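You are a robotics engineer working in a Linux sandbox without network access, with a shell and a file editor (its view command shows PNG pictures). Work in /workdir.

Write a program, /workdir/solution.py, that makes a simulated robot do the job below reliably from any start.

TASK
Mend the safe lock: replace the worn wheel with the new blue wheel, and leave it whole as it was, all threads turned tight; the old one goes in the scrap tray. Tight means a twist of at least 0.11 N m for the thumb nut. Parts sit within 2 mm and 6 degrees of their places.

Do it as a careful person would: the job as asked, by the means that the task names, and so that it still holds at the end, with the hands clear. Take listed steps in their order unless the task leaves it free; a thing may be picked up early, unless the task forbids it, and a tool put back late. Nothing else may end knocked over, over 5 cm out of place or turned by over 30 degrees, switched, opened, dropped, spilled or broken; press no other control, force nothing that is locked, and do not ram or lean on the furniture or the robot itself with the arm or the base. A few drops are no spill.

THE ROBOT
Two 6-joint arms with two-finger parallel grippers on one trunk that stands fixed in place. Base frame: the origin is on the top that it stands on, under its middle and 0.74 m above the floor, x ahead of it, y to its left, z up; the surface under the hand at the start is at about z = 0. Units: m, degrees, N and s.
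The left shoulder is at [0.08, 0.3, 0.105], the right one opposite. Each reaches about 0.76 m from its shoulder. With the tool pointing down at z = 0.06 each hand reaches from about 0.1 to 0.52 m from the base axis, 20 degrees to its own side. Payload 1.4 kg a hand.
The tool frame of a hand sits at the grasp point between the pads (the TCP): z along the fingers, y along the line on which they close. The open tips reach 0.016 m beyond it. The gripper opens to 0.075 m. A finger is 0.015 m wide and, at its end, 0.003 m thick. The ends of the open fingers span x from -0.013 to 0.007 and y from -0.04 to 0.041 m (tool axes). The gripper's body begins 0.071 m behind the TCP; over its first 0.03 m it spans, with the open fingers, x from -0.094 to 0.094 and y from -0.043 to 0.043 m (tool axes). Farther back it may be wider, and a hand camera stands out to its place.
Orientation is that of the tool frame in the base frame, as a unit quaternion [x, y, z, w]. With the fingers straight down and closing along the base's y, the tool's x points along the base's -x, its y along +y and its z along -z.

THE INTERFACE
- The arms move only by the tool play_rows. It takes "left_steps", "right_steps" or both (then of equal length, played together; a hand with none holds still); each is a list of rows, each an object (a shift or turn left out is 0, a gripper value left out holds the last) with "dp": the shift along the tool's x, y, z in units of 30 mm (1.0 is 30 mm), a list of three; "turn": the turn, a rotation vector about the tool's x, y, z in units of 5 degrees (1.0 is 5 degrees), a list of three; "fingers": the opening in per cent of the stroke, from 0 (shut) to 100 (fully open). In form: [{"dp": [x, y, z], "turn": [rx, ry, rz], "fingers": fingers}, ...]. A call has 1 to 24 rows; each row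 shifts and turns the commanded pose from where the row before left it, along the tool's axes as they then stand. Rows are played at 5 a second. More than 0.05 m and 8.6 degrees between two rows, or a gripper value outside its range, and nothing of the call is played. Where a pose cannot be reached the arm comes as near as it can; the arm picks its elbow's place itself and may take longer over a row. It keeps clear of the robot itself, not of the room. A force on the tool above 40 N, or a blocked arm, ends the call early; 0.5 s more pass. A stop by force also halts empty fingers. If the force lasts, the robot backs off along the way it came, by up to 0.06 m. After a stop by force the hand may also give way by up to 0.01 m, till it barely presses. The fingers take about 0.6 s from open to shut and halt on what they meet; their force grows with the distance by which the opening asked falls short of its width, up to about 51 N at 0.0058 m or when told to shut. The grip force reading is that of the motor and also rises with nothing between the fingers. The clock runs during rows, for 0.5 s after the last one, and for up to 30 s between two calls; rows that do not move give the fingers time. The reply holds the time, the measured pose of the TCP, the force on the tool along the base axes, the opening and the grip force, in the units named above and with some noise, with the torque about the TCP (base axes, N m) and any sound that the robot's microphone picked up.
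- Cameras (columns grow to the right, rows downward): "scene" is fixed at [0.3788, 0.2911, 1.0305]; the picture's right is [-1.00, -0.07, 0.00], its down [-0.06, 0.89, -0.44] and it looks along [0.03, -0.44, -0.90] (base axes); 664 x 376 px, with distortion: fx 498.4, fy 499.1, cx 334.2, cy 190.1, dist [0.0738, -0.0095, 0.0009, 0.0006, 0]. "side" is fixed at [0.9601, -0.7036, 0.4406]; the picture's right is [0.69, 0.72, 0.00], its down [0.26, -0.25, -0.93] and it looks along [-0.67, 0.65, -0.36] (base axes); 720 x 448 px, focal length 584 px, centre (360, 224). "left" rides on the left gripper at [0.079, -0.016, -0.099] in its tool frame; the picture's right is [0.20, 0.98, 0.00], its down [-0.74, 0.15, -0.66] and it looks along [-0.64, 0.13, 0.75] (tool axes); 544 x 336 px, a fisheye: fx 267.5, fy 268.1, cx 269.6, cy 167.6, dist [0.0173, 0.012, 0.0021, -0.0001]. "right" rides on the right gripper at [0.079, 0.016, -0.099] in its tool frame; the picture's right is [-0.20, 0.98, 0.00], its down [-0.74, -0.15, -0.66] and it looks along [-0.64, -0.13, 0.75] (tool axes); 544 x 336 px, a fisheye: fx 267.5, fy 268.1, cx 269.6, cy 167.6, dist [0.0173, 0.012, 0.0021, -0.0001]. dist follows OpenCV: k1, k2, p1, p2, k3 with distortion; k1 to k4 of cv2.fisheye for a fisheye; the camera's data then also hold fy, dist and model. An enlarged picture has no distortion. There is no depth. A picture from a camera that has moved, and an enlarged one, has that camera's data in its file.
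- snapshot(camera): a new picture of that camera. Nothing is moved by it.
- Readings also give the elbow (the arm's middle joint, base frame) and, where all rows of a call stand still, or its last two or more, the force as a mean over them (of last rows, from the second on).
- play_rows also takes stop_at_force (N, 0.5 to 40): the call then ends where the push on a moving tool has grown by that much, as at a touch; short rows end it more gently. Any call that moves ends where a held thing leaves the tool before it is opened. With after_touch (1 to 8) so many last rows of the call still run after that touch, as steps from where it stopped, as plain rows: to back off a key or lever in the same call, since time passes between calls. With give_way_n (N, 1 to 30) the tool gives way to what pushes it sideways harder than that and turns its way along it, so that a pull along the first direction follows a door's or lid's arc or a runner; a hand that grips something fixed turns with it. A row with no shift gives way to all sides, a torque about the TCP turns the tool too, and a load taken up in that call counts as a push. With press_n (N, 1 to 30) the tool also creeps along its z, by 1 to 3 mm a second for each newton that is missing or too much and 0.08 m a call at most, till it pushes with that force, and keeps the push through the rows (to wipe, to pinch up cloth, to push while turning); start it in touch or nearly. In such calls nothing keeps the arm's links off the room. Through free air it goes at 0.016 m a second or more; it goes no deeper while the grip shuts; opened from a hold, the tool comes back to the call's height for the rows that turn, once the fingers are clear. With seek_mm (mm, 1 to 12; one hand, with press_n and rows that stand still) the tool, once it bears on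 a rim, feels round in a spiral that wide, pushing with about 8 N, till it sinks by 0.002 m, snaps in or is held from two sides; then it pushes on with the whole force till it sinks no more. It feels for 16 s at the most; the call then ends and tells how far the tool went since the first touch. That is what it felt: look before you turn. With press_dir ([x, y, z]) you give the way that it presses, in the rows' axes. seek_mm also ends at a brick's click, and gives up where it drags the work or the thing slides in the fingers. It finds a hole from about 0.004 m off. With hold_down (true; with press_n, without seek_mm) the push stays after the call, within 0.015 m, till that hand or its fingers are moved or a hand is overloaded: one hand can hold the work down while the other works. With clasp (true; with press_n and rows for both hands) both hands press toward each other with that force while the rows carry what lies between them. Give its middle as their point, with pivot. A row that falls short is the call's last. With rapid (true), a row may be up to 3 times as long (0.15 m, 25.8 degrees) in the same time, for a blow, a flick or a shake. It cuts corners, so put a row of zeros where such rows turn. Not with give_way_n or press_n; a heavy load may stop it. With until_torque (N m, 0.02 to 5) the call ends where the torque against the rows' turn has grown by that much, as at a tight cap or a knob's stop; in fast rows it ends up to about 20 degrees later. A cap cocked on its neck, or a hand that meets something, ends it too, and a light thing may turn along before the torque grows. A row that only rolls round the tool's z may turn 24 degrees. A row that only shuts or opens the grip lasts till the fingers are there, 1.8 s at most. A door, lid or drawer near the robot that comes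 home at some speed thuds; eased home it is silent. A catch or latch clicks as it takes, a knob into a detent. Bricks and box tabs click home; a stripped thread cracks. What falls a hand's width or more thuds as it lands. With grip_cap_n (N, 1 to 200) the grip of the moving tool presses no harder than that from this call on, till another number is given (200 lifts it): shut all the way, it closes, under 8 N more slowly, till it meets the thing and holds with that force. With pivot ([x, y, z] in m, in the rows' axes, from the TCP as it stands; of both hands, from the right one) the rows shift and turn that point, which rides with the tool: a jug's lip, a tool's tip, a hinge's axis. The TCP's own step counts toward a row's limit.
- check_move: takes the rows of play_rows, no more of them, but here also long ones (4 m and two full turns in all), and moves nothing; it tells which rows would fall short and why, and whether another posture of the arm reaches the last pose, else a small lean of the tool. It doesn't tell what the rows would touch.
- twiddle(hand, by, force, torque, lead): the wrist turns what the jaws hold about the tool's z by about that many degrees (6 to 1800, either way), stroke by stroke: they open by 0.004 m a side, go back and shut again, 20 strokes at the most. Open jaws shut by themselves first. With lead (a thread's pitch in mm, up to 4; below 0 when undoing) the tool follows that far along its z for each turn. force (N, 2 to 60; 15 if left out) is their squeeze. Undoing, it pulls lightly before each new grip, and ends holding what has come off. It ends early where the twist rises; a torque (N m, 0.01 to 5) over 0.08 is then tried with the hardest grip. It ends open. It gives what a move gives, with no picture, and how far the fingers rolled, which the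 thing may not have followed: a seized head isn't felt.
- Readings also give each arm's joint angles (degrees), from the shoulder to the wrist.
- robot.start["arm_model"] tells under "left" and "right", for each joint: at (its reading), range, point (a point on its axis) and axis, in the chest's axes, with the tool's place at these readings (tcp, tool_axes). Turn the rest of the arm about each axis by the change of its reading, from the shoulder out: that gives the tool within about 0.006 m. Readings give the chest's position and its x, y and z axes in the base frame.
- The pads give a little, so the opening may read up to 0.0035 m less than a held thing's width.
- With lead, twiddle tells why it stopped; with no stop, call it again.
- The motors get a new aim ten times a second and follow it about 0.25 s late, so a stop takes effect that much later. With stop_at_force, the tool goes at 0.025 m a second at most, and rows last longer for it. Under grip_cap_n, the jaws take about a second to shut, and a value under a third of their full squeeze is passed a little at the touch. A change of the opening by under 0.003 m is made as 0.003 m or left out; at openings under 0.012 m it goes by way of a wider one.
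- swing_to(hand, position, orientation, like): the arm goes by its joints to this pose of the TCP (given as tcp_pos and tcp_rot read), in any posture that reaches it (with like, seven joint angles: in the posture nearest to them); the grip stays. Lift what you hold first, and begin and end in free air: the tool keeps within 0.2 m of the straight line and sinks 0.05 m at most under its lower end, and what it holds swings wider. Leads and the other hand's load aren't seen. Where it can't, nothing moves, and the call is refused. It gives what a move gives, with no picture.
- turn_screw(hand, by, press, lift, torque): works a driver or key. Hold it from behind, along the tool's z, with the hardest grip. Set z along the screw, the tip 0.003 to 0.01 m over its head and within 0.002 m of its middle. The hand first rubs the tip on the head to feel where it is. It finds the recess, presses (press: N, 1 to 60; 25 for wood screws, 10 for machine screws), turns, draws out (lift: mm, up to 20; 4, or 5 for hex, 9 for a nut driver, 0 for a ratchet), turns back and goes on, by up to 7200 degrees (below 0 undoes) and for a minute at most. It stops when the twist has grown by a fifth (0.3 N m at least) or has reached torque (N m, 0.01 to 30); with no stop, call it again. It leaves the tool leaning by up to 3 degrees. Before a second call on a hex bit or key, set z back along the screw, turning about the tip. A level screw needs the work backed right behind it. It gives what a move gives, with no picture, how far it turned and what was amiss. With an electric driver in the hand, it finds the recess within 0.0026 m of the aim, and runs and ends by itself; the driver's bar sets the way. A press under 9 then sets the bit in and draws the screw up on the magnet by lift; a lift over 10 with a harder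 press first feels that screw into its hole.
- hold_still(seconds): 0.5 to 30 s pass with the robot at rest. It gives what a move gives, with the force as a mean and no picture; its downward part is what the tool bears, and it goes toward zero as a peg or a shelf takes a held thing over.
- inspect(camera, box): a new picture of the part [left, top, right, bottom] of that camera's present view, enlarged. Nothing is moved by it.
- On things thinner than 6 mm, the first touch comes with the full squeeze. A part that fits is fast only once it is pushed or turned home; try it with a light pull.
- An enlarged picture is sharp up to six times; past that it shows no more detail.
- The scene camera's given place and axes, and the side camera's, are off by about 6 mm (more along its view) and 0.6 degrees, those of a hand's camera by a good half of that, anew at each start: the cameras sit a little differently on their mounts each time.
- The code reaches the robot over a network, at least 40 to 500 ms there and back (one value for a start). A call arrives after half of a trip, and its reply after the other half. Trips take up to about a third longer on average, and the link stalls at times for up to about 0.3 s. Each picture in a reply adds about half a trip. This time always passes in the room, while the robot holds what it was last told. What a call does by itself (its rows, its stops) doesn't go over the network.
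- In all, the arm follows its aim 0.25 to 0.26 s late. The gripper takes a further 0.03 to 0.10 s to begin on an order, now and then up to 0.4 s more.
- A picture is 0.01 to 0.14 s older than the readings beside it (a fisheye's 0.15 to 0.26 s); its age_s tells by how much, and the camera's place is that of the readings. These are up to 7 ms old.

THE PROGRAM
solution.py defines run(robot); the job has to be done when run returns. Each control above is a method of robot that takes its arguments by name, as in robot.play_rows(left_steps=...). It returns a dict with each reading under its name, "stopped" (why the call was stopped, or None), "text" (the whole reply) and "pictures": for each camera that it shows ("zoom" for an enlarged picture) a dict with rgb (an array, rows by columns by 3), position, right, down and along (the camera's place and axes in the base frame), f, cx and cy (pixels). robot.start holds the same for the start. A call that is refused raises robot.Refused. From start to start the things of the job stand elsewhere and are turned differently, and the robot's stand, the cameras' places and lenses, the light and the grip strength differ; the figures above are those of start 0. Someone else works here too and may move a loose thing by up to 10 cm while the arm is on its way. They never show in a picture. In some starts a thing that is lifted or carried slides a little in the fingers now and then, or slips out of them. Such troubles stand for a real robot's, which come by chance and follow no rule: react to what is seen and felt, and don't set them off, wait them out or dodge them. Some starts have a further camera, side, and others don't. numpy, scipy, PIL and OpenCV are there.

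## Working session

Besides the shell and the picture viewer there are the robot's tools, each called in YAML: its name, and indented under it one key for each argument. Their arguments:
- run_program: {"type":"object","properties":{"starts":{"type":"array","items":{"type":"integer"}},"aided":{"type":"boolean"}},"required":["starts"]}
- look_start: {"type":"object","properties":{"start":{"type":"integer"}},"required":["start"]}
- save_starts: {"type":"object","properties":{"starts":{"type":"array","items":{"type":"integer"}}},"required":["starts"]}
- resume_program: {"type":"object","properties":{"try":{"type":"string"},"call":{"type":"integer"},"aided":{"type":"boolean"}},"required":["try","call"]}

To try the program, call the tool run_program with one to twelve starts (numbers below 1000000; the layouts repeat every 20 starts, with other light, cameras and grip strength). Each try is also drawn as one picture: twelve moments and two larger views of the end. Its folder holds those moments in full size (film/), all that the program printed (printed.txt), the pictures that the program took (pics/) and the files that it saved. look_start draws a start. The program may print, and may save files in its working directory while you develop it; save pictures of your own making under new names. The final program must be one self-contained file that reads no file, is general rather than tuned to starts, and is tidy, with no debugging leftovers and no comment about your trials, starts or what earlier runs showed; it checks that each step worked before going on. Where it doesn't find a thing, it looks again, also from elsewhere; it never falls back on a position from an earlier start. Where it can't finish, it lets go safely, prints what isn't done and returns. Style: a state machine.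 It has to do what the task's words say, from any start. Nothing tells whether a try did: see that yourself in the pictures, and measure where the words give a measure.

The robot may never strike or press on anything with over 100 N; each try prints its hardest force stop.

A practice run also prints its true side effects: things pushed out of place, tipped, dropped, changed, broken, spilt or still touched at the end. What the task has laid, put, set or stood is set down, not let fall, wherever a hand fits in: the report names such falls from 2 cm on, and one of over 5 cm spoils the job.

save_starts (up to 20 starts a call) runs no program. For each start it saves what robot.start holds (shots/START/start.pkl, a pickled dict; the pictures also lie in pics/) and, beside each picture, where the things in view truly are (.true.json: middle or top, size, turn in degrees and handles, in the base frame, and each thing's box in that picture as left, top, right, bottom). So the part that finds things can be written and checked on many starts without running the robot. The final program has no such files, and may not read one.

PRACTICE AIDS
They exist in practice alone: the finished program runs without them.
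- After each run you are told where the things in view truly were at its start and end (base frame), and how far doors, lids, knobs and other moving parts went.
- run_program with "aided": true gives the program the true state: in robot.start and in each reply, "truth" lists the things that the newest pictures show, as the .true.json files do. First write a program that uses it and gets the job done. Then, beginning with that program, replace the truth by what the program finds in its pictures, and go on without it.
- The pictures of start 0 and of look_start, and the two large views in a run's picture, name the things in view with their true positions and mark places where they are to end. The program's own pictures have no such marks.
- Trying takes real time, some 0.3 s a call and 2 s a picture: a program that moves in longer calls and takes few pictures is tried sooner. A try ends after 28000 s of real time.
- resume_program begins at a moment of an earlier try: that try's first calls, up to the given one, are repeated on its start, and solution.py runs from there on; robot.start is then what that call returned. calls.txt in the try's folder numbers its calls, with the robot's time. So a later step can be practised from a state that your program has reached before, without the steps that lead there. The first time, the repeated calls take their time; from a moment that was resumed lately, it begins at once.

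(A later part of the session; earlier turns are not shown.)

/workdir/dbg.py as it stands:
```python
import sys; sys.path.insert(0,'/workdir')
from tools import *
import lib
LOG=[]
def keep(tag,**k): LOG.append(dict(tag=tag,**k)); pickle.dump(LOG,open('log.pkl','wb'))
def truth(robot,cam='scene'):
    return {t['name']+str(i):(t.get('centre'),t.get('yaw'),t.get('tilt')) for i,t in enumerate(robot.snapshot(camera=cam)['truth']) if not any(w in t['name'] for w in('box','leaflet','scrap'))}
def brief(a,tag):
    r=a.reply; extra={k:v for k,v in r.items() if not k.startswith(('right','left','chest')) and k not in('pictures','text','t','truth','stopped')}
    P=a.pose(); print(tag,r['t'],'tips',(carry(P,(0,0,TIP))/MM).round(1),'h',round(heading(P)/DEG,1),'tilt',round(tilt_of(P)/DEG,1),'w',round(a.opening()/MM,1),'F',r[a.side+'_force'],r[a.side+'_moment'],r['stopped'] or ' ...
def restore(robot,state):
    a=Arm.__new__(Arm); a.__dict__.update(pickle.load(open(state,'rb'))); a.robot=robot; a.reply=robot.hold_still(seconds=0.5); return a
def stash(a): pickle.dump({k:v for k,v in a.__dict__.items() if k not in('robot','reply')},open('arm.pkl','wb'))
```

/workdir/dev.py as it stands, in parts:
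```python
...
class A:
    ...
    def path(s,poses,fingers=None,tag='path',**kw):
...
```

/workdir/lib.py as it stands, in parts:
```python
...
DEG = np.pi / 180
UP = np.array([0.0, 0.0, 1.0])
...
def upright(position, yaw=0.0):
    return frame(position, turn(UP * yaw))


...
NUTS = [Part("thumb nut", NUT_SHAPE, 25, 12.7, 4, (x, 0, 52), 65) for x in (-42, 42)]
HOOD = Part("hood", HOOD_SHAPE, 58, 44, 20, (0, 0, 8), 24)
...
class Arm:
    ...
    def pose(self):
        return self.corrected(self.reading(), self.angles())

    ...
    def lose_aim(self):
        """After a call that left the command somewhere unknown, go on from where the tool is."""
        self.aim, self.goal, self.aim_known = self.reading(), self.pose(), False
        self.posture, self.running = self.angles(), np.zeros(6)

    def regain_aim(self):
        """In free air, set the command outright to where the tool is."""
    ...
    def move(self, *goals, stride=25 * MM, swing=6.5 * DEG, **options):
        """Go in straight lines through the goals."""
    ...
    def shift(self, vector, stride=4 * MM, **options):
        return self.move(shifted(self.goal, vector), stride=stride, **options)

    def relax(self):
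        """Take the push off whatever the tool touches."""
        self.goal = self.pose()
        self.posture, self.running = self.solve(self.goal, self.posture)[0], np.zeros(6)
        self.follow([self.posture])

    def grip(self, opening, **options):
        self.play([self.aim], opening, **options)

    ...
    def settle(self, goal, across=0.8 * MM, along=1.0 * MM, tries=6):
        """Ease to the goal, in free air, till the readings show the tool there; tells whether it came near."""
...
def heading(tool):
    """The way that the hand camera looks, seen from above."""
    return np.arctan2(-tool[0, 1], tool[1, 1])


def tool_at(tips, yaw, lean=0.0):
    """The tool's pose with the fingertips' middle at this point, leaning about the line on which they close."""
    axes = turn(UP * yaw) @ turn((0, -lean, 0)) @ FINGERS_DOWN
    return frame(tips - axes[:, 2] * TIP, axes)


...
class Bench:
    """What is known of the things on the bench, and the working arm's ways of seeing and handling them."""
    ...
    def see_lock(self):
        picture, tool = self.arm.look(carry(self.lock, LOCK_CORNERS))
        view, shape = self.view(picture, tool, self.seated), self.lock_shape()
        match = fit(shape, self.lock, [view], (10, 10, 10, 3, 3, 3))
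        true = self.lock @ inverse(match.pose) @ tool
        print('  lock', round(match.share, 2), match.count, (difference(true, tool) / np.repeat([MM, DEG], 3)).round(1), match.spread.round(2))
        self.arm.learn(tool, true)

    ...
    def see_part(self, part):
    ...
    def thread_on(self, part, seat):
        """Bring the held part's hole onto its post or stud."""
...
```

```bash
cd /workdir && cut -c1-170 runs/020_start1/printed.txt | head -32
```

```text
  lock 0.95 423 [-0.4  0.  -0.1 -0.  -0.   0. ] [0.04 0.05 0.09 0.07 0.04 0.04]
  held 0.85 58 [-0.3 -0.2 -0.5 -0.7  0.2 -0. ] [0.17 0.2  0.31 0.31 0.4  1.  ]
  held 0.85 58 [-0.  -0.   0.1 -0.1 -0.1  0. ] [0.17 0.21 0.31 0.33 0.4  1.  ]
  lock 0.95 423 [ 0.1  0.7  0.3  0.1 -0.   0.1] [0.04 0.05 0.09 0.07 0.04 0.04]
  held 0.96 65 [ 0.  -0.  -0.  -0.1 -0.1  0. ] [0.16 0.18 0.28 0.3  0.37 1.  ]
  miss [-0.2  1.3  0. ] 67.6
  lock 0.96 424 [-0.1  0.   0.1 -0.   0.  -0. ] [0.04 0.05 0.09 0.06 0.04 0.04]
  held 0.9 61 [ 0. -0. -0. -0. -0.  0.] [0.16 0.19 0.28 0.31 0.38 1.  ]
  miss [-0.1  0.2  0. ] 67.3
  peck [-0.  -0.  59.9] [-0.4, -0.3, 1.3]
True
down 264.8 tips [300.2 122.1  64.4] h 25.1 tilt 0.7 w 23.2 F [0.2, 0.0, 5.2] [0.04, -0.08, 0.02]  
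0.057012439779415905
([0.3, 0.122, 0.063], 10.0, 0)
0 9.7 [-0.01, 0.0, 0.04] 0.0238 ([0.3, 0.122, 0.062], -139.0, 0)
1 5.2 [0.06, 0.04, 0.05] 0.024 
2 10.1 [-0.02, 0.07, 0.04] 0.0238 
3 5.0 [0.01, 0.0, 0.05] 0.024 
4 9.9 [0.15, 0.05, 0.04] 0.024 ([0.3, 0.122, 0.061], -19.0, 0)
5 6.2 [0.03, 0.11, 0.03] 0.024 
6 5.7 [0.03, 0.1, 0.08] 0.024 
7 10.5 [-0.09, 0.0, 0.05] 0.0238 
8 6.3 [0.02, 0.01, 0.09] 0.024 ([0.3, 0.122, 0.06], 101.0, 0)
9 4.6 [-0.04, -0.02, 0.03] 0.024 
10 5.4 [-0.04, 0.02, 0.08] 0.024 
11 9.7 [-0.06, -0.03, 0.1] 0.024 
12 6.4 [0.02, 0.03, 0.01] 0.024 ([0.3, 0.122, 0.058], -139.0, 0)
13 10.5 [0.01, 0.07, 0.07] 0.024 ([0.3, 0.122, 0.058], 71.0, 0)
14 4.1 [0.05, 0.03, 0.07] 0.0243 ([0.3, 0.122, 0.058], 3.0, 0)
15 9.8 [-0.02, 0.01, 0.13] 0.0246 ([0.3, 0.122, 0.058], -5.0, 0)
16 10.1 [-0.04, -0.06, 0.06] 0.0246 ([0.3, 0.122, 0.058], -5.0, 0)
17 7.0 [0.02, -0.05, 0.11] 0.0246 ([0.3, 0.122, 0.058], -5.0, 0)
```

```bash
cd /workdir
sed -n 18,36p runs/010_start1/calls.txt | tr '\n' ';'; grep -n -m3 -E '^(open|turned|grip)' runs/010_start1/printed.txt | cut -c1-60
cat > solution.py <<'EOF'
def run(robot):
    def rows(rs,**k): return robot.play_rows(left_steps=rs,**k)
    def turn(d,n): return [{"turn":[0,0,d/5]}]*n
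    rows([{"fingers":0}]); rows(turn(7,19)); rows([{"fingers":50}]); rows(turn(-7,19)); rows([{"fingers":0}])
    out=[]
    for k in range(45):
        r=rows(turn(1.5,2)); out.append(r['left_moment'][2])
        extra={k:v for k,v in r.items() if not k.startswith(('right','left','chest')) and k not in('pictures','text','t','truth') and v}
        if k%5==4 or extra:
            print(3*(k+1),out,[t['yaw'] for t in robot.snapshot(camera='left')['truth'] if 'nut' in t['name']],extra); out=[]
EOF
```

```text
18 28.6 s play_rows;19 28.6 s inspect;20 29.8 s play_rows;21 30.6 s play_rows;22 31.4 s play_rows;23 32.2 s play_rows;24 33.0 s play_rows;25 37.9 s play_rows;26 38.9 s play_rows;27 39.0 s snapshot;28 40.0 s play_rows;29 41.0 s play_rows;30 46.2 s play_rows;31 46.3 s inspect;32 47.5 s play_rows;33 52.5 s play_rows;34 53.5 s play_rows;35 53.6 s snapshot;36 54.7 s play_rows;7:grip 29.8 tips [299.35 123.32  55.58] head -125.1 tilt 0.3
12:turned 37.9 tips [297.47 120.71  55.36] head 24.8 tilt 0.
15:open 41.0 tips [297.43 120.7   55.27] head 24.9 tilt 0.9 
```

resume_program:
  try: "010_start1"
  call: 29
  aided: true

```text
start 1: the program ran to its end; ended at 101 s after 59 calls; force stops 0; side effects: sl hood is still touched; sl nut0 is still touched; picture: runs/021_start1/film.png
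truly, at the start (base frame, m): blue wheel middle [0.25, 0.3, 0.016], turned -90.0 degrees; lock hood middle [0.3, 0.08, 0.03], turned -90.0 degrees; thumb nut middle [0.3, 0.122, 0.058], turned -90.0 degrees; thumb nut middle [0.3, 0.038, 0.058], turned -90.0 degrees; scrap top [0.27, -0.22, 0.004], turned -90.0 degrees; scrap tray middle [0.27, -0.22, 0.015], turned -90.0 degrees; leaflet middle [0.554, -0.043, 0.133], turned -80.0 degrees; relocker box middle [0.66, -0.42, 0.035], turned -90.0 degrees; dial ring box middle [0.66, 0.56, 0.055], turned -89.0 degrees
truly, at the end (base frame, m): blue wheel middle [0.25, 0.3, 0.016], turned -90.0 degrees; lock hood middle [0.3, 0.08, 0.03], turned -90.0 degrees; thumb nut middle [0.3, 0.122, 0.058], turned -179.0 degrees; thumb nut middle [0.3, 0.038, 0.058], turned -90.0 degrees; scrap top [0.27, -0.22, 0.004], turned -90.0 degrees; scrap tray middle [0.27, -0.22, 0.015], turned -90.0 degrees; leaflet middle [0.554, -0.043, 0.133], turned -80.0 degrees; relocker box middle [0.66, -0.42, 0.035], turned -90.0 degrees
15 [0.03, 0.02, 0.04, 0.04, 0.09] [-82.0, -90.0] {}
30 [0.06, 0.06, 0.09, 0.11, 0.1] [-97.0, -90.0] {}
45 [0.18, 0.16, 0.18, 0.16, 0.11] [-111.0, -90.0] {}
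60 [0.2, 0.14, 0.13, 0.19, 0.18] [-126.0, -90.0] {}
75 [0.23, 0.28, 0.23, 0.26, 0.24] [-140.0, -90.0] {}
90 [0.27, 0.3, 0.29, 0.35, 0.3] [-154.0, -90.0] {}
105 [0.33, 0.29, 0.37, 0.35, 0.33] [-167.0, -90.0] {}
120 [0.25, 0.31, 0.24, 0.17, 0.12] [-170.0, -90.0] {}
135 [0.28, 0.27, 0.32, 0.3, 0.26] [-179.0, -90.0] {}
```

```bash
cd /workdir
cat > solution.py <<'EOF'
import sys; sys.path.insert(0,'/workdir')
from dbg import *
def run(robot):
    L=upright((0.3,0.08,0),-90*DEG); a=restore(robot,'/workdir/runs/012_start1/arm.pkl'); y=-90*DEG
    b=Bench(a,L,y); a.grip(.04); a.lose_aim(); a.shift(UP*.004); a.regain_aim()
    b.places={HOOD:L@HOOD.seat,NUTS[1]:L@NUTS[1].seat,NUTS[0]:L@NUTS[0].seat}; b.seated=[HOOD,NUTS[1]]
    nut=(L@NUTS[0].seat)[:3,3]
    def yaw(): return [v for k,v in truth(robot,'left').items() if 'nut' in k and v[0][1]>.1][0][1]
    for s in range(5):
        h=0; a.move(tool_at(nut+UP*.008,h)); a.settle(tool_at(nut+UP*.004,h)); b.see_lock(); a.settle(tool_at(nut+UP*.004,h)); a.relax(); a.grip(0); out=[]
        for k in range(10):
            h-=5*DEG; a.move(tool_at(nut+UP*.004,h),swing=1.7*DEG); r=a.reply; out.append(r['left_moment'][2])
            extra={k:v for k,v in r.items() if not k.startswith(('right','left','chest')) and k not in('pictures','text','t','truth') and v}
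            if extra: print(k,extra)
        print(out,yaw(),round((heading(a.pose())-h)/DEG,1)); a.relax(); a.grip(.04)
    b.see_part(NUTS[0]); b.see_part(NUTS[1])
EOF
```

```text
(no output)
```

resume_program:
  try: "021_start1"
  call: 88
  aided: true

```text
start 1: the program ran to its end; ended at 240 s after 112 calls; force stops 0; side effects: none; picture: runs/022_start1/film.png
truly, at the start (base frame, m): blue wheel middle [0.25, 0.3, 0.016], turned -90.0 degrees; lock hood middle [0.3, 0.08, 0.03], turned -90.0 degrees; thumb nut middle [0.3, 0.122, 0.058], turned -90.0 degrees; thumb nut middle [0.3, 0.038, 0.058], turned -90.0 degrees; scrap top [0.27, -0.22, 0.004], turned -90.0 degrees; scrap tray middle [0.27, -0.22, 0.015], turned -90.0 degrees; leaflet middle [0.554, -0.043, 0.133], turned -80.0 degrees; relocker box middle [0.66, -0.42, 0.035], turned -90.0 degrees; dial ring box middle [0.66, 0.56, 0.055], turned -89.0 degrees
truly, at the end (base frame, m): blue wheel middle [0.25, 0.3, 0.016], turned -90.0 degrees; lock hood middle [0.3, 0.08, 0.03], turned -90.0 degrees; thumb nut middle [0.3, 0.122, 0.058], turned 176.0 degrees; thumb nut middle [0.3, 0.038, 0.058], turned -90.0 degrees; scrap top [0.27, -0.22, 0.004], turned -90.0 degrees; scrap tray middle [0.27, -0.22, 0.015], turned -90.0 degrees; leaflet middle [0.554, -0.043, 0.133], turned -80.0 degrees; relocker box middle [0.66, -0.42, 0.035], turned -90.0 degrees
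  lock 0.96 410 [-0.2  0.3  0.   0.1 -0.3  0.1] [0.04 0.05 0.08 0.08 0.05 0.04]
[0.31, 0.16, 0.23, 0.45, 0.66, 0.47, 0.36, 0.15, 0.2, 0.42] 179.0 3.0
  lock 0.96 408 [-0.2 -0.  -0.1 -0.   0.  -0. ] [0.04 0.05 0.08 0.08 0.05 0.04]
[0.26, 0.22, 0.25, 0.43, 0.59, 0.45, 0.33, 0.2, 0.25, 0.4] 178.0 2.7
  lock 0.97 413 [ 0.   0.1  0.3  0.  -0.  -0. ] [0.04 0.05 0.08 0.08 0.05 0.04]
[0.38, 0.28, 0.14, 0.4, 0.55, 0.5, 0.47, 0.24, 0.14, 0.33] 177.0 2.2
  lock 0.96 408 [ 0.1  0.  -0.1 -0.   0.  -0. ] [0.04 0.05 0.08 0.08 0.05 0.04]
[0.35, 0.25, 0.16, 0.35, 0.56, 0.52, 0.46, 0.3, 0.13, 0.29] 176.0 1.7
  lock 0.98 418 [-0.1  0.1 -0.1 -0.   0.   0. ] [0.04 0.05 0.08 0.08 0.05 0.04]
[0.42, 0.29, 0.17, 0.3, 0.59, 0.54, 0.43, 0.31, 0.17, 0.18] 176.0 1.6
  part 0.78 87 [-1.   0.5  0.8  0.1  0.3  0. ] [0.15 0.18 0.25 0.32 0.35 0.01]
  part 0.85 23 [-1.6  1.1  1.1 -0.   0.3 -0. ] [1.87 0.72 1.68 0.58 0.68 0.01]
```

```bash
cd /workdir && ls && wc -l src/*.py && cat build.sh && cat src/a_geometry.py src/b_vision.py
```

```text
D.pkl
__pycache__
build.sh
dbg.py
dev.py
kin.py
lib.py
mont.py
pics
runs
shots
solution.py
src
start0
t1.py
t2.py
t3.py
t4.py
t5.py
t6.py
tools.py
v
   80 src/a_geometry.py
  299 src/b_vision.py
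   47 src/c_models.py
  280 src/d_arm.py
  100 src/e_hands.py
  806 total
#!/bin/bash
cd /workdir; cat src/*.py > ${1:-lib.py}
import itertools
from collections import namedtuple

import cv2
import numpy as np
from scipy.spatial import ConvexHull
from scipy.spatial.transform import Rotation

MM = 0.001
DEG = np.pi / 180
UP = np.array([0.0, 0.0, 1.0])
FINGERS_DOWN = np.diag([-1.0, 1.0, -1.0])


class Trouble(Exception):
    """A step did not work out; the text says what is amiss."""


# ---------------------------------------------------------------- geometry

def turn(vector):
    return Rotation.from_rotvec(vector).as_matrix()


def turn_vector(matrix):
    return Rotation.from_matrix(matrix[:3, :3]).as_rotvec()


def frame(position=(0, 0, 0), axes=None):
    pose = np.eye(4)
    pose[:3, 3] = position
    if axes is not None:
        pose[:3, :3] = axes
    return pose


def upright(position, yaw=0.0):
    return frame(position, turn(UP * yaw))


def shifted(pose, shift):
    return frame(shift) @ pose


def inverse(pose):
    return frame(-pose[:3, :3].T @ pose[:3, 3], pose[:3, :3].T)


def carry(pose, points):
    return np.asarray(points) @ pose[:3, :3].T + pose[:3, 3]


def difference(goal, pose):
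    """Shift and turn, in the outer axes, that take pose to goal."""
    return np.r_[goal[:3, 3] - pose[:3, 3], turn_vector(goal[:3, :3] @ pose[:3, :3].T)]


def nudged(pose, step):
    return frame(pose[:3, 3] + step[:3], turn(step[3:]) @ pose[:3, :3])


def yaw_of(pose):
    return np.arctan2(pose[1, 0], pose[0, 0])


def tilt_of(pose):
    return np.arccos(min(1.0, abs(pose[2, 2])))


def wrapped(angle, period=2 * np.pi):
    return (angle + period / 2) % period - period / 2


def length(vector):
    return np.linalg.norm(vector, axis=-1)


def unit(vector):
    return vector / (length(vector)[..., None] + 1e-12)


# ---------------------------------------------------------------- shapes

# How a material differs from its surroundings, as weights on relative red, green and blue.
GREEN = (-2.6, 2.0, 0.6)
BRASS = (1.3, 0.3, -1.4)
BLUE = (-1.2, 0.0, 1.2)
RED = (1.6, -1.6, 0.0)
BRIGHT = (0.2, 0.2, 0.5)
DARK = (-0.2, -0.7, 0.0)
LIT = (0.4, 0.4, 0.0)
ANY = (0.0, 0.0, 0.0)


class Prism:
    """An upright convex body, or with no height a flat mark, and the edges that it shows."""

    def __init__(self, outline, normals, heights, tint, crease=None, foot=True):
        self.outline, self.normals = outline, normals
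        self.low, self.high = heights
        self.tint, self.crease, self.foot = tint, crease, foot
        every = max(1, len(outline) // 24)
        sides = np.unique(np.c_[normals, (normals * outline).sum(1)][::every].round(6), axis=0)
        lids = [[0, 0, 1, self.high], [0, 0, -1, -self.low]]
        self.walls = np.r_[np.insert(sides, 2, 0, axis=1), lids] if self.high > self.low else None

    def edges(self, eye):
        facing = ((eye[:2] - self.outline) * self.normals).sum(1) > 0
        normals = np.c_[self.normals, np.zeros(len(facing))]
        tangents = np.cross(UP, normals)
        top = np.c_[self.outline, np.full(len(facing), self.high)]
        if self.high == self.low:
            return [(top, tangents, -normals, self.tint)]
        found = [(top[~facing], tangents[~facing], -normals[~facing], self.tint)]
        if self.crease:
            found.append((top[facing], tangents[facing], -normals[facing], self.crease))
        if self.foot:
            found.append((top[facing] - UP * (self.high - self.low), tangents[facing], UP, self.tint))
        levels = np.arange(self.low + 1.2 * MM, self.high - 0.8 * MM, 2 * MM)
        for i in np.flatnonzero(facing != np.roll(facing, 1)):
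            pair = self.normals[[i - 1, i]]
            corner = np.linalg.solve(pair, (pair * self.outline[[i - 1, i]]).sum(1))
            found.append((np.c_[np.tile(corner, (len(levels), 1)), levels], UP,
                          -normals[i] - normals[i - 1], self.tint))
        return found


def disc(x, y, radius, heights, tint, **options):
    """A cylinder; all measures in mm."""
    angles = np.linspace(0, 2 * np.pi, 24 * int(np.clip(radius / 4, 1, 3)), endpoint=False)
    normals = np.c_[np.cos(angles), np.sin(angles)]
    return Prism((normals * radius + (x, y)) * MM, normals, np.multiply(heights, MM), tint, **options)


def block(x, y, half, heights, tint, **options):
    """A box with the given half length and half width; all measures in mm."""
    outline, normals = [], []
    for nx, ny in (1, 0), (0, 1), (-1, 0), (0, -1):
        reach = half[abs(nx)] - 2
        for along in np.linspace(-reach, reach, int(reach / 1.5) + 2):
            outline.append((x + nx * half[0] - ny * along, y + ny * half[1] + nx * along))
            normals.append((nx, ny))
    return Prism(np.array(outline) * MM, np.array(normals, float), np.multiply(heights, MM), tint, **options)


class Wedge:
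    """A convex body given by its corners; it only blocks the sight."""

    def __init__(self, corners):
        self.walls = np.unique(ConvexHull(np.multiply(corners, MM)).equations.round(6), axis=0) * (1, 1, 1, -1)

    def edges(self, eye):
        return []


class Line:
    """A straight edge that shows from where the camera sits; measures in mm."""

    walls = None

    def __init__(self, start, end, inward, count, tint):
        self.row = np.linspace(start, end, count) * MM, unit(np.subtract(end, start)), np.array(inward), tint

    def edges(self, eye):
        return [self.row]


def opposite(tint):
    return tuple(-weight for weight in tint)


def strength(change, tints):
    """How well a relative change of colour agrees with a tint."""
    return np.where(tints.any(-1), (change * tints).sum(-1), 0.7 * length(change))


def hidden(points, eye, walls, margin):
    """Which of the points lie behind the convex body with these walls."""
    gap = walls[:, 3] + margin - points @ walls[:, :3].T
    rate = (eye - points) @ walls[:, :3].T
    hit = gap / np.where(abs(rate) < 1e-9, 1e-9, rate)
    enter = np.where(rate <= -1e-9, hit, 0).max(1)
    leave = np.where(rate > -1e-9, hit, 1).min(1)
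    return np.maximum(enter, 0) < leave


class Shape:
    """Prisms, each with its place in the shape's own frame."""

    def __init__(self, *prisms):
        self.pieces = [(np.eye(4), prism) for prism in prisms]

    def joined(self, other, place):
        both = Shape()
        both.pieces = self.pieces + [(place @ at, prism) for at, prism in other.pieces]
        return both

    def hides(self, points, eye, margin):
        covered = np.zeros(len(points), bool)
        for at, prism in self.pieces:
            if prism.walls is not None:
                back = inverse(at)
                covered |= hidden(carry(back, points), carry(back, eye), prism.walls, margin)
        return covered

    def gap(self, points):
        """About how near the nearest of the points comes; below 0 if it is inside."""
        gaps = [(carry(inverse(at), points) @ prism.walls[:, :3].T - prism.walls[:, 3]).max(1).min()
                for at, prism in self.pieces if prism.walls is not None]
        return min(gaps)

    def edges(self, eye):
        rows = []
        for at, prism in self.pieces:
            for points, tangents, inward, tint in prism.edges(carry(inverse(at), eye)):
                if tint and len(points):
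                    columns = carry(at, points), tangents @ at[:3, :3].T, inward @ at[:3, :3].T, tint
                    rows.append(np.hstack([np.broadcast_to(column, points.shape) for column in columns]))
        rows = np.vstack(rows)
        return rows[~self.hides(rows[:, :3], eye, -0.25 * MM)]


# ---------------------------------------------------------------- pictures

Match = namedtuple("Match", "pose share count spread")


class View:
    """An undistorted picture, where it was taken from, and what blocks its sight."""

    def __init__(self, picture, pose=None, blockers=()):
        self.image = picture["rgb"].astype(np.float32)
        self.f = picture["f"]
        self.centre = np.array([picture["cx"], picture["cy"]]) - 0.5
        self.size = np.array(self.image.shape[1::-1])
        self.pose = camera_pose(picture) if pose is None else pose
        self.blockers = list(blockers)

    def project(self, points):
        local = carry(inverse(self.pose), points)
        return local[..., :2] / np.maximum(local[..., 2:], 1e-3) * self.f + self.centre

    def on_level(self, pixels, height):
        """Where the rays through these pixels meet a level plane."""
        flat = (np.asarray(pixels, float) - self.centre) / self.f
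        rays = np.insert(flat, 2, 1, axis=-1) @ self.pose[:3, :3].T
        return self.pose[:3, 3] + rays * (height - self.pose[2, 3]) / np.minimum(rays[..., 2:], -1e-3)

    def inside(self, pixels, border=3):
        return ((pixels > border) & (pixels < self.size - 1 - border)).all(-1)

    def blocked(self, points, margin=1.2 * MM):
        covered = np.zeros(len(points), bool)
        for shape, pose in self.blockers:
            back = inverse(pose)
            covered |= shape.hides(carry(back, points), carry(back, self.pose[:3, 3]), margin)
        return covered

    def pixels_per_metre(self, pose):
        return self.f / max(carry(inverse(self.pose), pose[:3, 3])[2], 0.05)

    def sample(self, pixels, image=None):
        pixels = pixels.astype(np.float32)
        return cv2.remap(self.image if image is None else image, pixels[..., 0], pixels[..., 1],
                         cv2.INTER_LINEAR, borderMode=cv2.BORDER_REPLICATE)

    def outline(self, shape, pose, clipped=True):
        """The shape's edges in sight: points, their pixels, normals into the shape, and tints."""
        rows = shape.edges(carry(inverse(pose), self.pose[:3, 3]))
        points = carry(pose, rows[:, :3])
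        pixels = self.project(points)
        along, inward = (self.project(points + 1e-4 * rows[:, k:k + 3] @ pose[:3, :3].T) - pixels for k in (3, 6))
        normals = unit(along)[:, ::-1] * (1, -1)
        normals *= np.where((normals * inward).sum(1) < 0, -1, 1)[:, None]
        keep = self.inside(pixels) & ~self.blocked(points) if clipped else slice(None)
        return rows[keep, :3], pixels[keep], normals[keep], rows[keep, 9:]

    def steps(self, pixels, normals, tints, reach):
        """How far along each normal the best colour step lies, and how strong it is."""
        offsets = np.arange(-reach - 4, reach + 4.01, 0.5)
        line = pixels[:, None] + offsets[None, :, None] * normals[:, None]
        across = (normals[:, ::-1] * (1, -1))[:, None]
        profile = sum(self.sample(line + k * across) for k in (-1.2, 0, 1.2)) / 3
        taps = np.arange(-3, 3.01, 0.5)
        kernel = taps * np.exp(-taps ** 2 / 2)
        windows = np.lib.stride_tricks.sliding_window_view(profile, len(taps), axis=1)
        change = windows @ (kernel / kernel[taps > 0].sum())
        offsets = offsets[6:-6]
        tinted = strength(change / (windows.mean(-1) + 8), tints[:, None])
        crisp = length(change)
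        peak = (crisp[:, 1:-1] >= crisp[:, :-2]) & (crisp[:, 1:-1] > crisp[:, 2:])
        merit = np.clip(tinted[:, 1:-1], 0, 0.45) * np.exp(-(offsets[1:-1] / reach) ** 2) * peak
        rows, best = np.arange(len(pixels)), merit.argmax(1) + 1
        before, at, after = (crisp[rows, best + k] for k in (-1, 0, 1))
        fine = 0.25 * (before - after) / np.minimum(before - 2 * at + after, -1e-6)
        return offsets[best] + np.clip(fine, -0.25, 0.25), tinted[rows, best] * (merit.max(1) > 0)


def camera_pose(picture):
    axes = np.array([picture[name] for name in ("right", "down", "along")], float).T
    return frame(picture["position"], Rotation.from_matrix(axes).as_matrix())


def fit(shape, guess, views, slack, reach=4 * MM):
    """Move the shape till its edges lie on the pictures' edges.

    slack holds how far the guess may be off along and about its own axes, in mm and degrees.
    """
    trust = np.diag(1 / (np.array(slack) * np.repeat([MM, DEG], 3)) ** 2)
    pose, share, count, normal = guess, 0.0, 0, trust
    for narrowing in 1, 1, 0.6, 0.35, 0.2, 0.1, 0.1:
        slopes, misses, weights, limits = [], [], [], []
        for view in views:
            points, pixels, normals, tints = view.outline(shape, pose)
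            if not len(points):
                continue
            span = max(2.0, round(reach * narrowing * view.pixels_per_metre(pose)))
            miss, clearness = view.steps(pixels, normals, tints, span)
            moves = [nudged(np.eye(4), step) for step in np.eye(6) * 1e-5]
            slopes.append(np.stack([((view.project(carry(pose @ move, points)) - pixels) * normals).sum(1)
                                    for move in moves], 1) / 1e-5)
            misses.append(miss)
            weights.append(np.clip((clearness - 0.05) / 0.12, 0, 1))
            limits.append(np.full(len(miss), max(0.6, span / 4)))
        if not slopes:
            return Match(guess, 0.0, 0, np.array(slack, float))
        slope, miss, weight, limit = map(np.concatenate, (slopes, misses, weights, limits))
        drift = inverse(guess) @ pose
        drift = np.r_[drift[:3, 3], turn_vector(drift)]
        step = np.zeros(6)
        for softening in 4, 2, 1, 1, 1:
            robust = weight / (1 + ((miss - slope @ step) / (limit * softening)) ** 2) ** 2 / (limit + 0.4) ** 2
            normal = slope.T @ (slope * robust[:, None]) + trust
            step = np.linalg.solve(normal, slope.T @ (robust * miss) - trust @ drift)
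        pose = pose @ nudged(np.eye(4), step)
        count = int(((abs(miss - slope @ step) < 1.3) & (weight > 0.3)).sum())
        share = count / len(miss)
    return Match(pose, share, count, np.sqrt(np.diag(np.linalg.inv(normal))) / np.repeat([MM, DEG], 3))


def scan(shape, guess, view, span, step, yaws=(0.0,), best=1):
    """Slide the shape over its level round the guess; gives the poses that match the picture best."""
    blur = max(1.0, 0.7 * step * view.pixels_per_metre(guess))
    tones = cv2.GaussianBlur(np.log(view.image + 8), (0, 0), blur)
    gradient = np.stack(np.gradient(tones, axis=(1, 0)), -1) * blur * 2.5
    ticks = np.arange(-span, span + step / 2, step)
    shifts = np.array([(x, y, 0) for x in ticks for y in ticks])
    scores = []
    for yaw in yaws:
        pose = guess @ upright((0, 0, 0), yaw)
        points, _, normals, tints = view.outline(shape, pose, clipped=False)
        chosen = np.unique(np.linspace(0, len(points) - 1, 140).astype(int))
        pixels = view.project(carry(pose, points[chosen])[None] + shifts[:, None])
        column, row = np.moveaxis(np.clip(pixels.round().astype(int), 0, view.size - 1), -1, 0)
        response = strength(np.einsum("gnca,na->gnc", gradient[row, column], normals[chosen]), tints[chosen])
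        scores.append((np.clip(response / 0.25, -0.5, 1) * view.inside(pixels)).mean(1))
    scores, poses = np.array(scores), []
    for _ in range(best):
        i, j = np.unravel_index(scores.argmax(), scores.shape)
        poses.append(shifted(guess @ upright((0, 0, 0), yaws[i]), shifts[j]))
        scores[:, length(shifts - shifts[j]) < 4 * step] = -1
    return poses



def find_notch(view, pose, radius, height, notch):
    """The angle, in the pose's own axes, at which a disc's rim has its notch, and how clearly that stands out."""
    half, floor, step = notch[0] / 2, radius - notch[1], 0.5 * MM
    deep, wide = np.linspace(floor + 0.8 * MM, radius - 1.2 * MM, 5), np.linspace(-0.7, 0.7, 5) * half
    pairs = [[(r, side * (half + out), height) for r in deep] for side in (-1, 1) for out in (-step, step)]
    pairs += [[(floor + out, y, height) for y in wide] for out in (step, -step)]
    angles = np.arange(0, 360, 0.5) * DEG
    points = carry(pose, np.einsum("aij,nj->ani", turn(UP * angles[:, None]), np.reshape(pairs, (-1, 3))))
    tones = np.log(view.sample(view.project(points)) + 8).reshape(len(angles), 3, 2, 5, 3)
    seen = ~view.blocked(points.reshape(-1, 3), 0.5 * MM).reshape(len(angles), -1).any(1)
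    sides = np.sqrt(np.minimum(length(tones[:, :, 0] - tones[:, :, 1]), 0.6).mean(2))
    scores = np.convolve(np.tile(sides.prod(1) * seen, 3), np.ones(3) / 3, "same")[len(angles):2 * len(angles)]
    best = angles[scores.argmax()]
    return best, scores.max() / (scores[abs(wrapped(angles - best)) > 30 * DEG].max() + 0.005)
```

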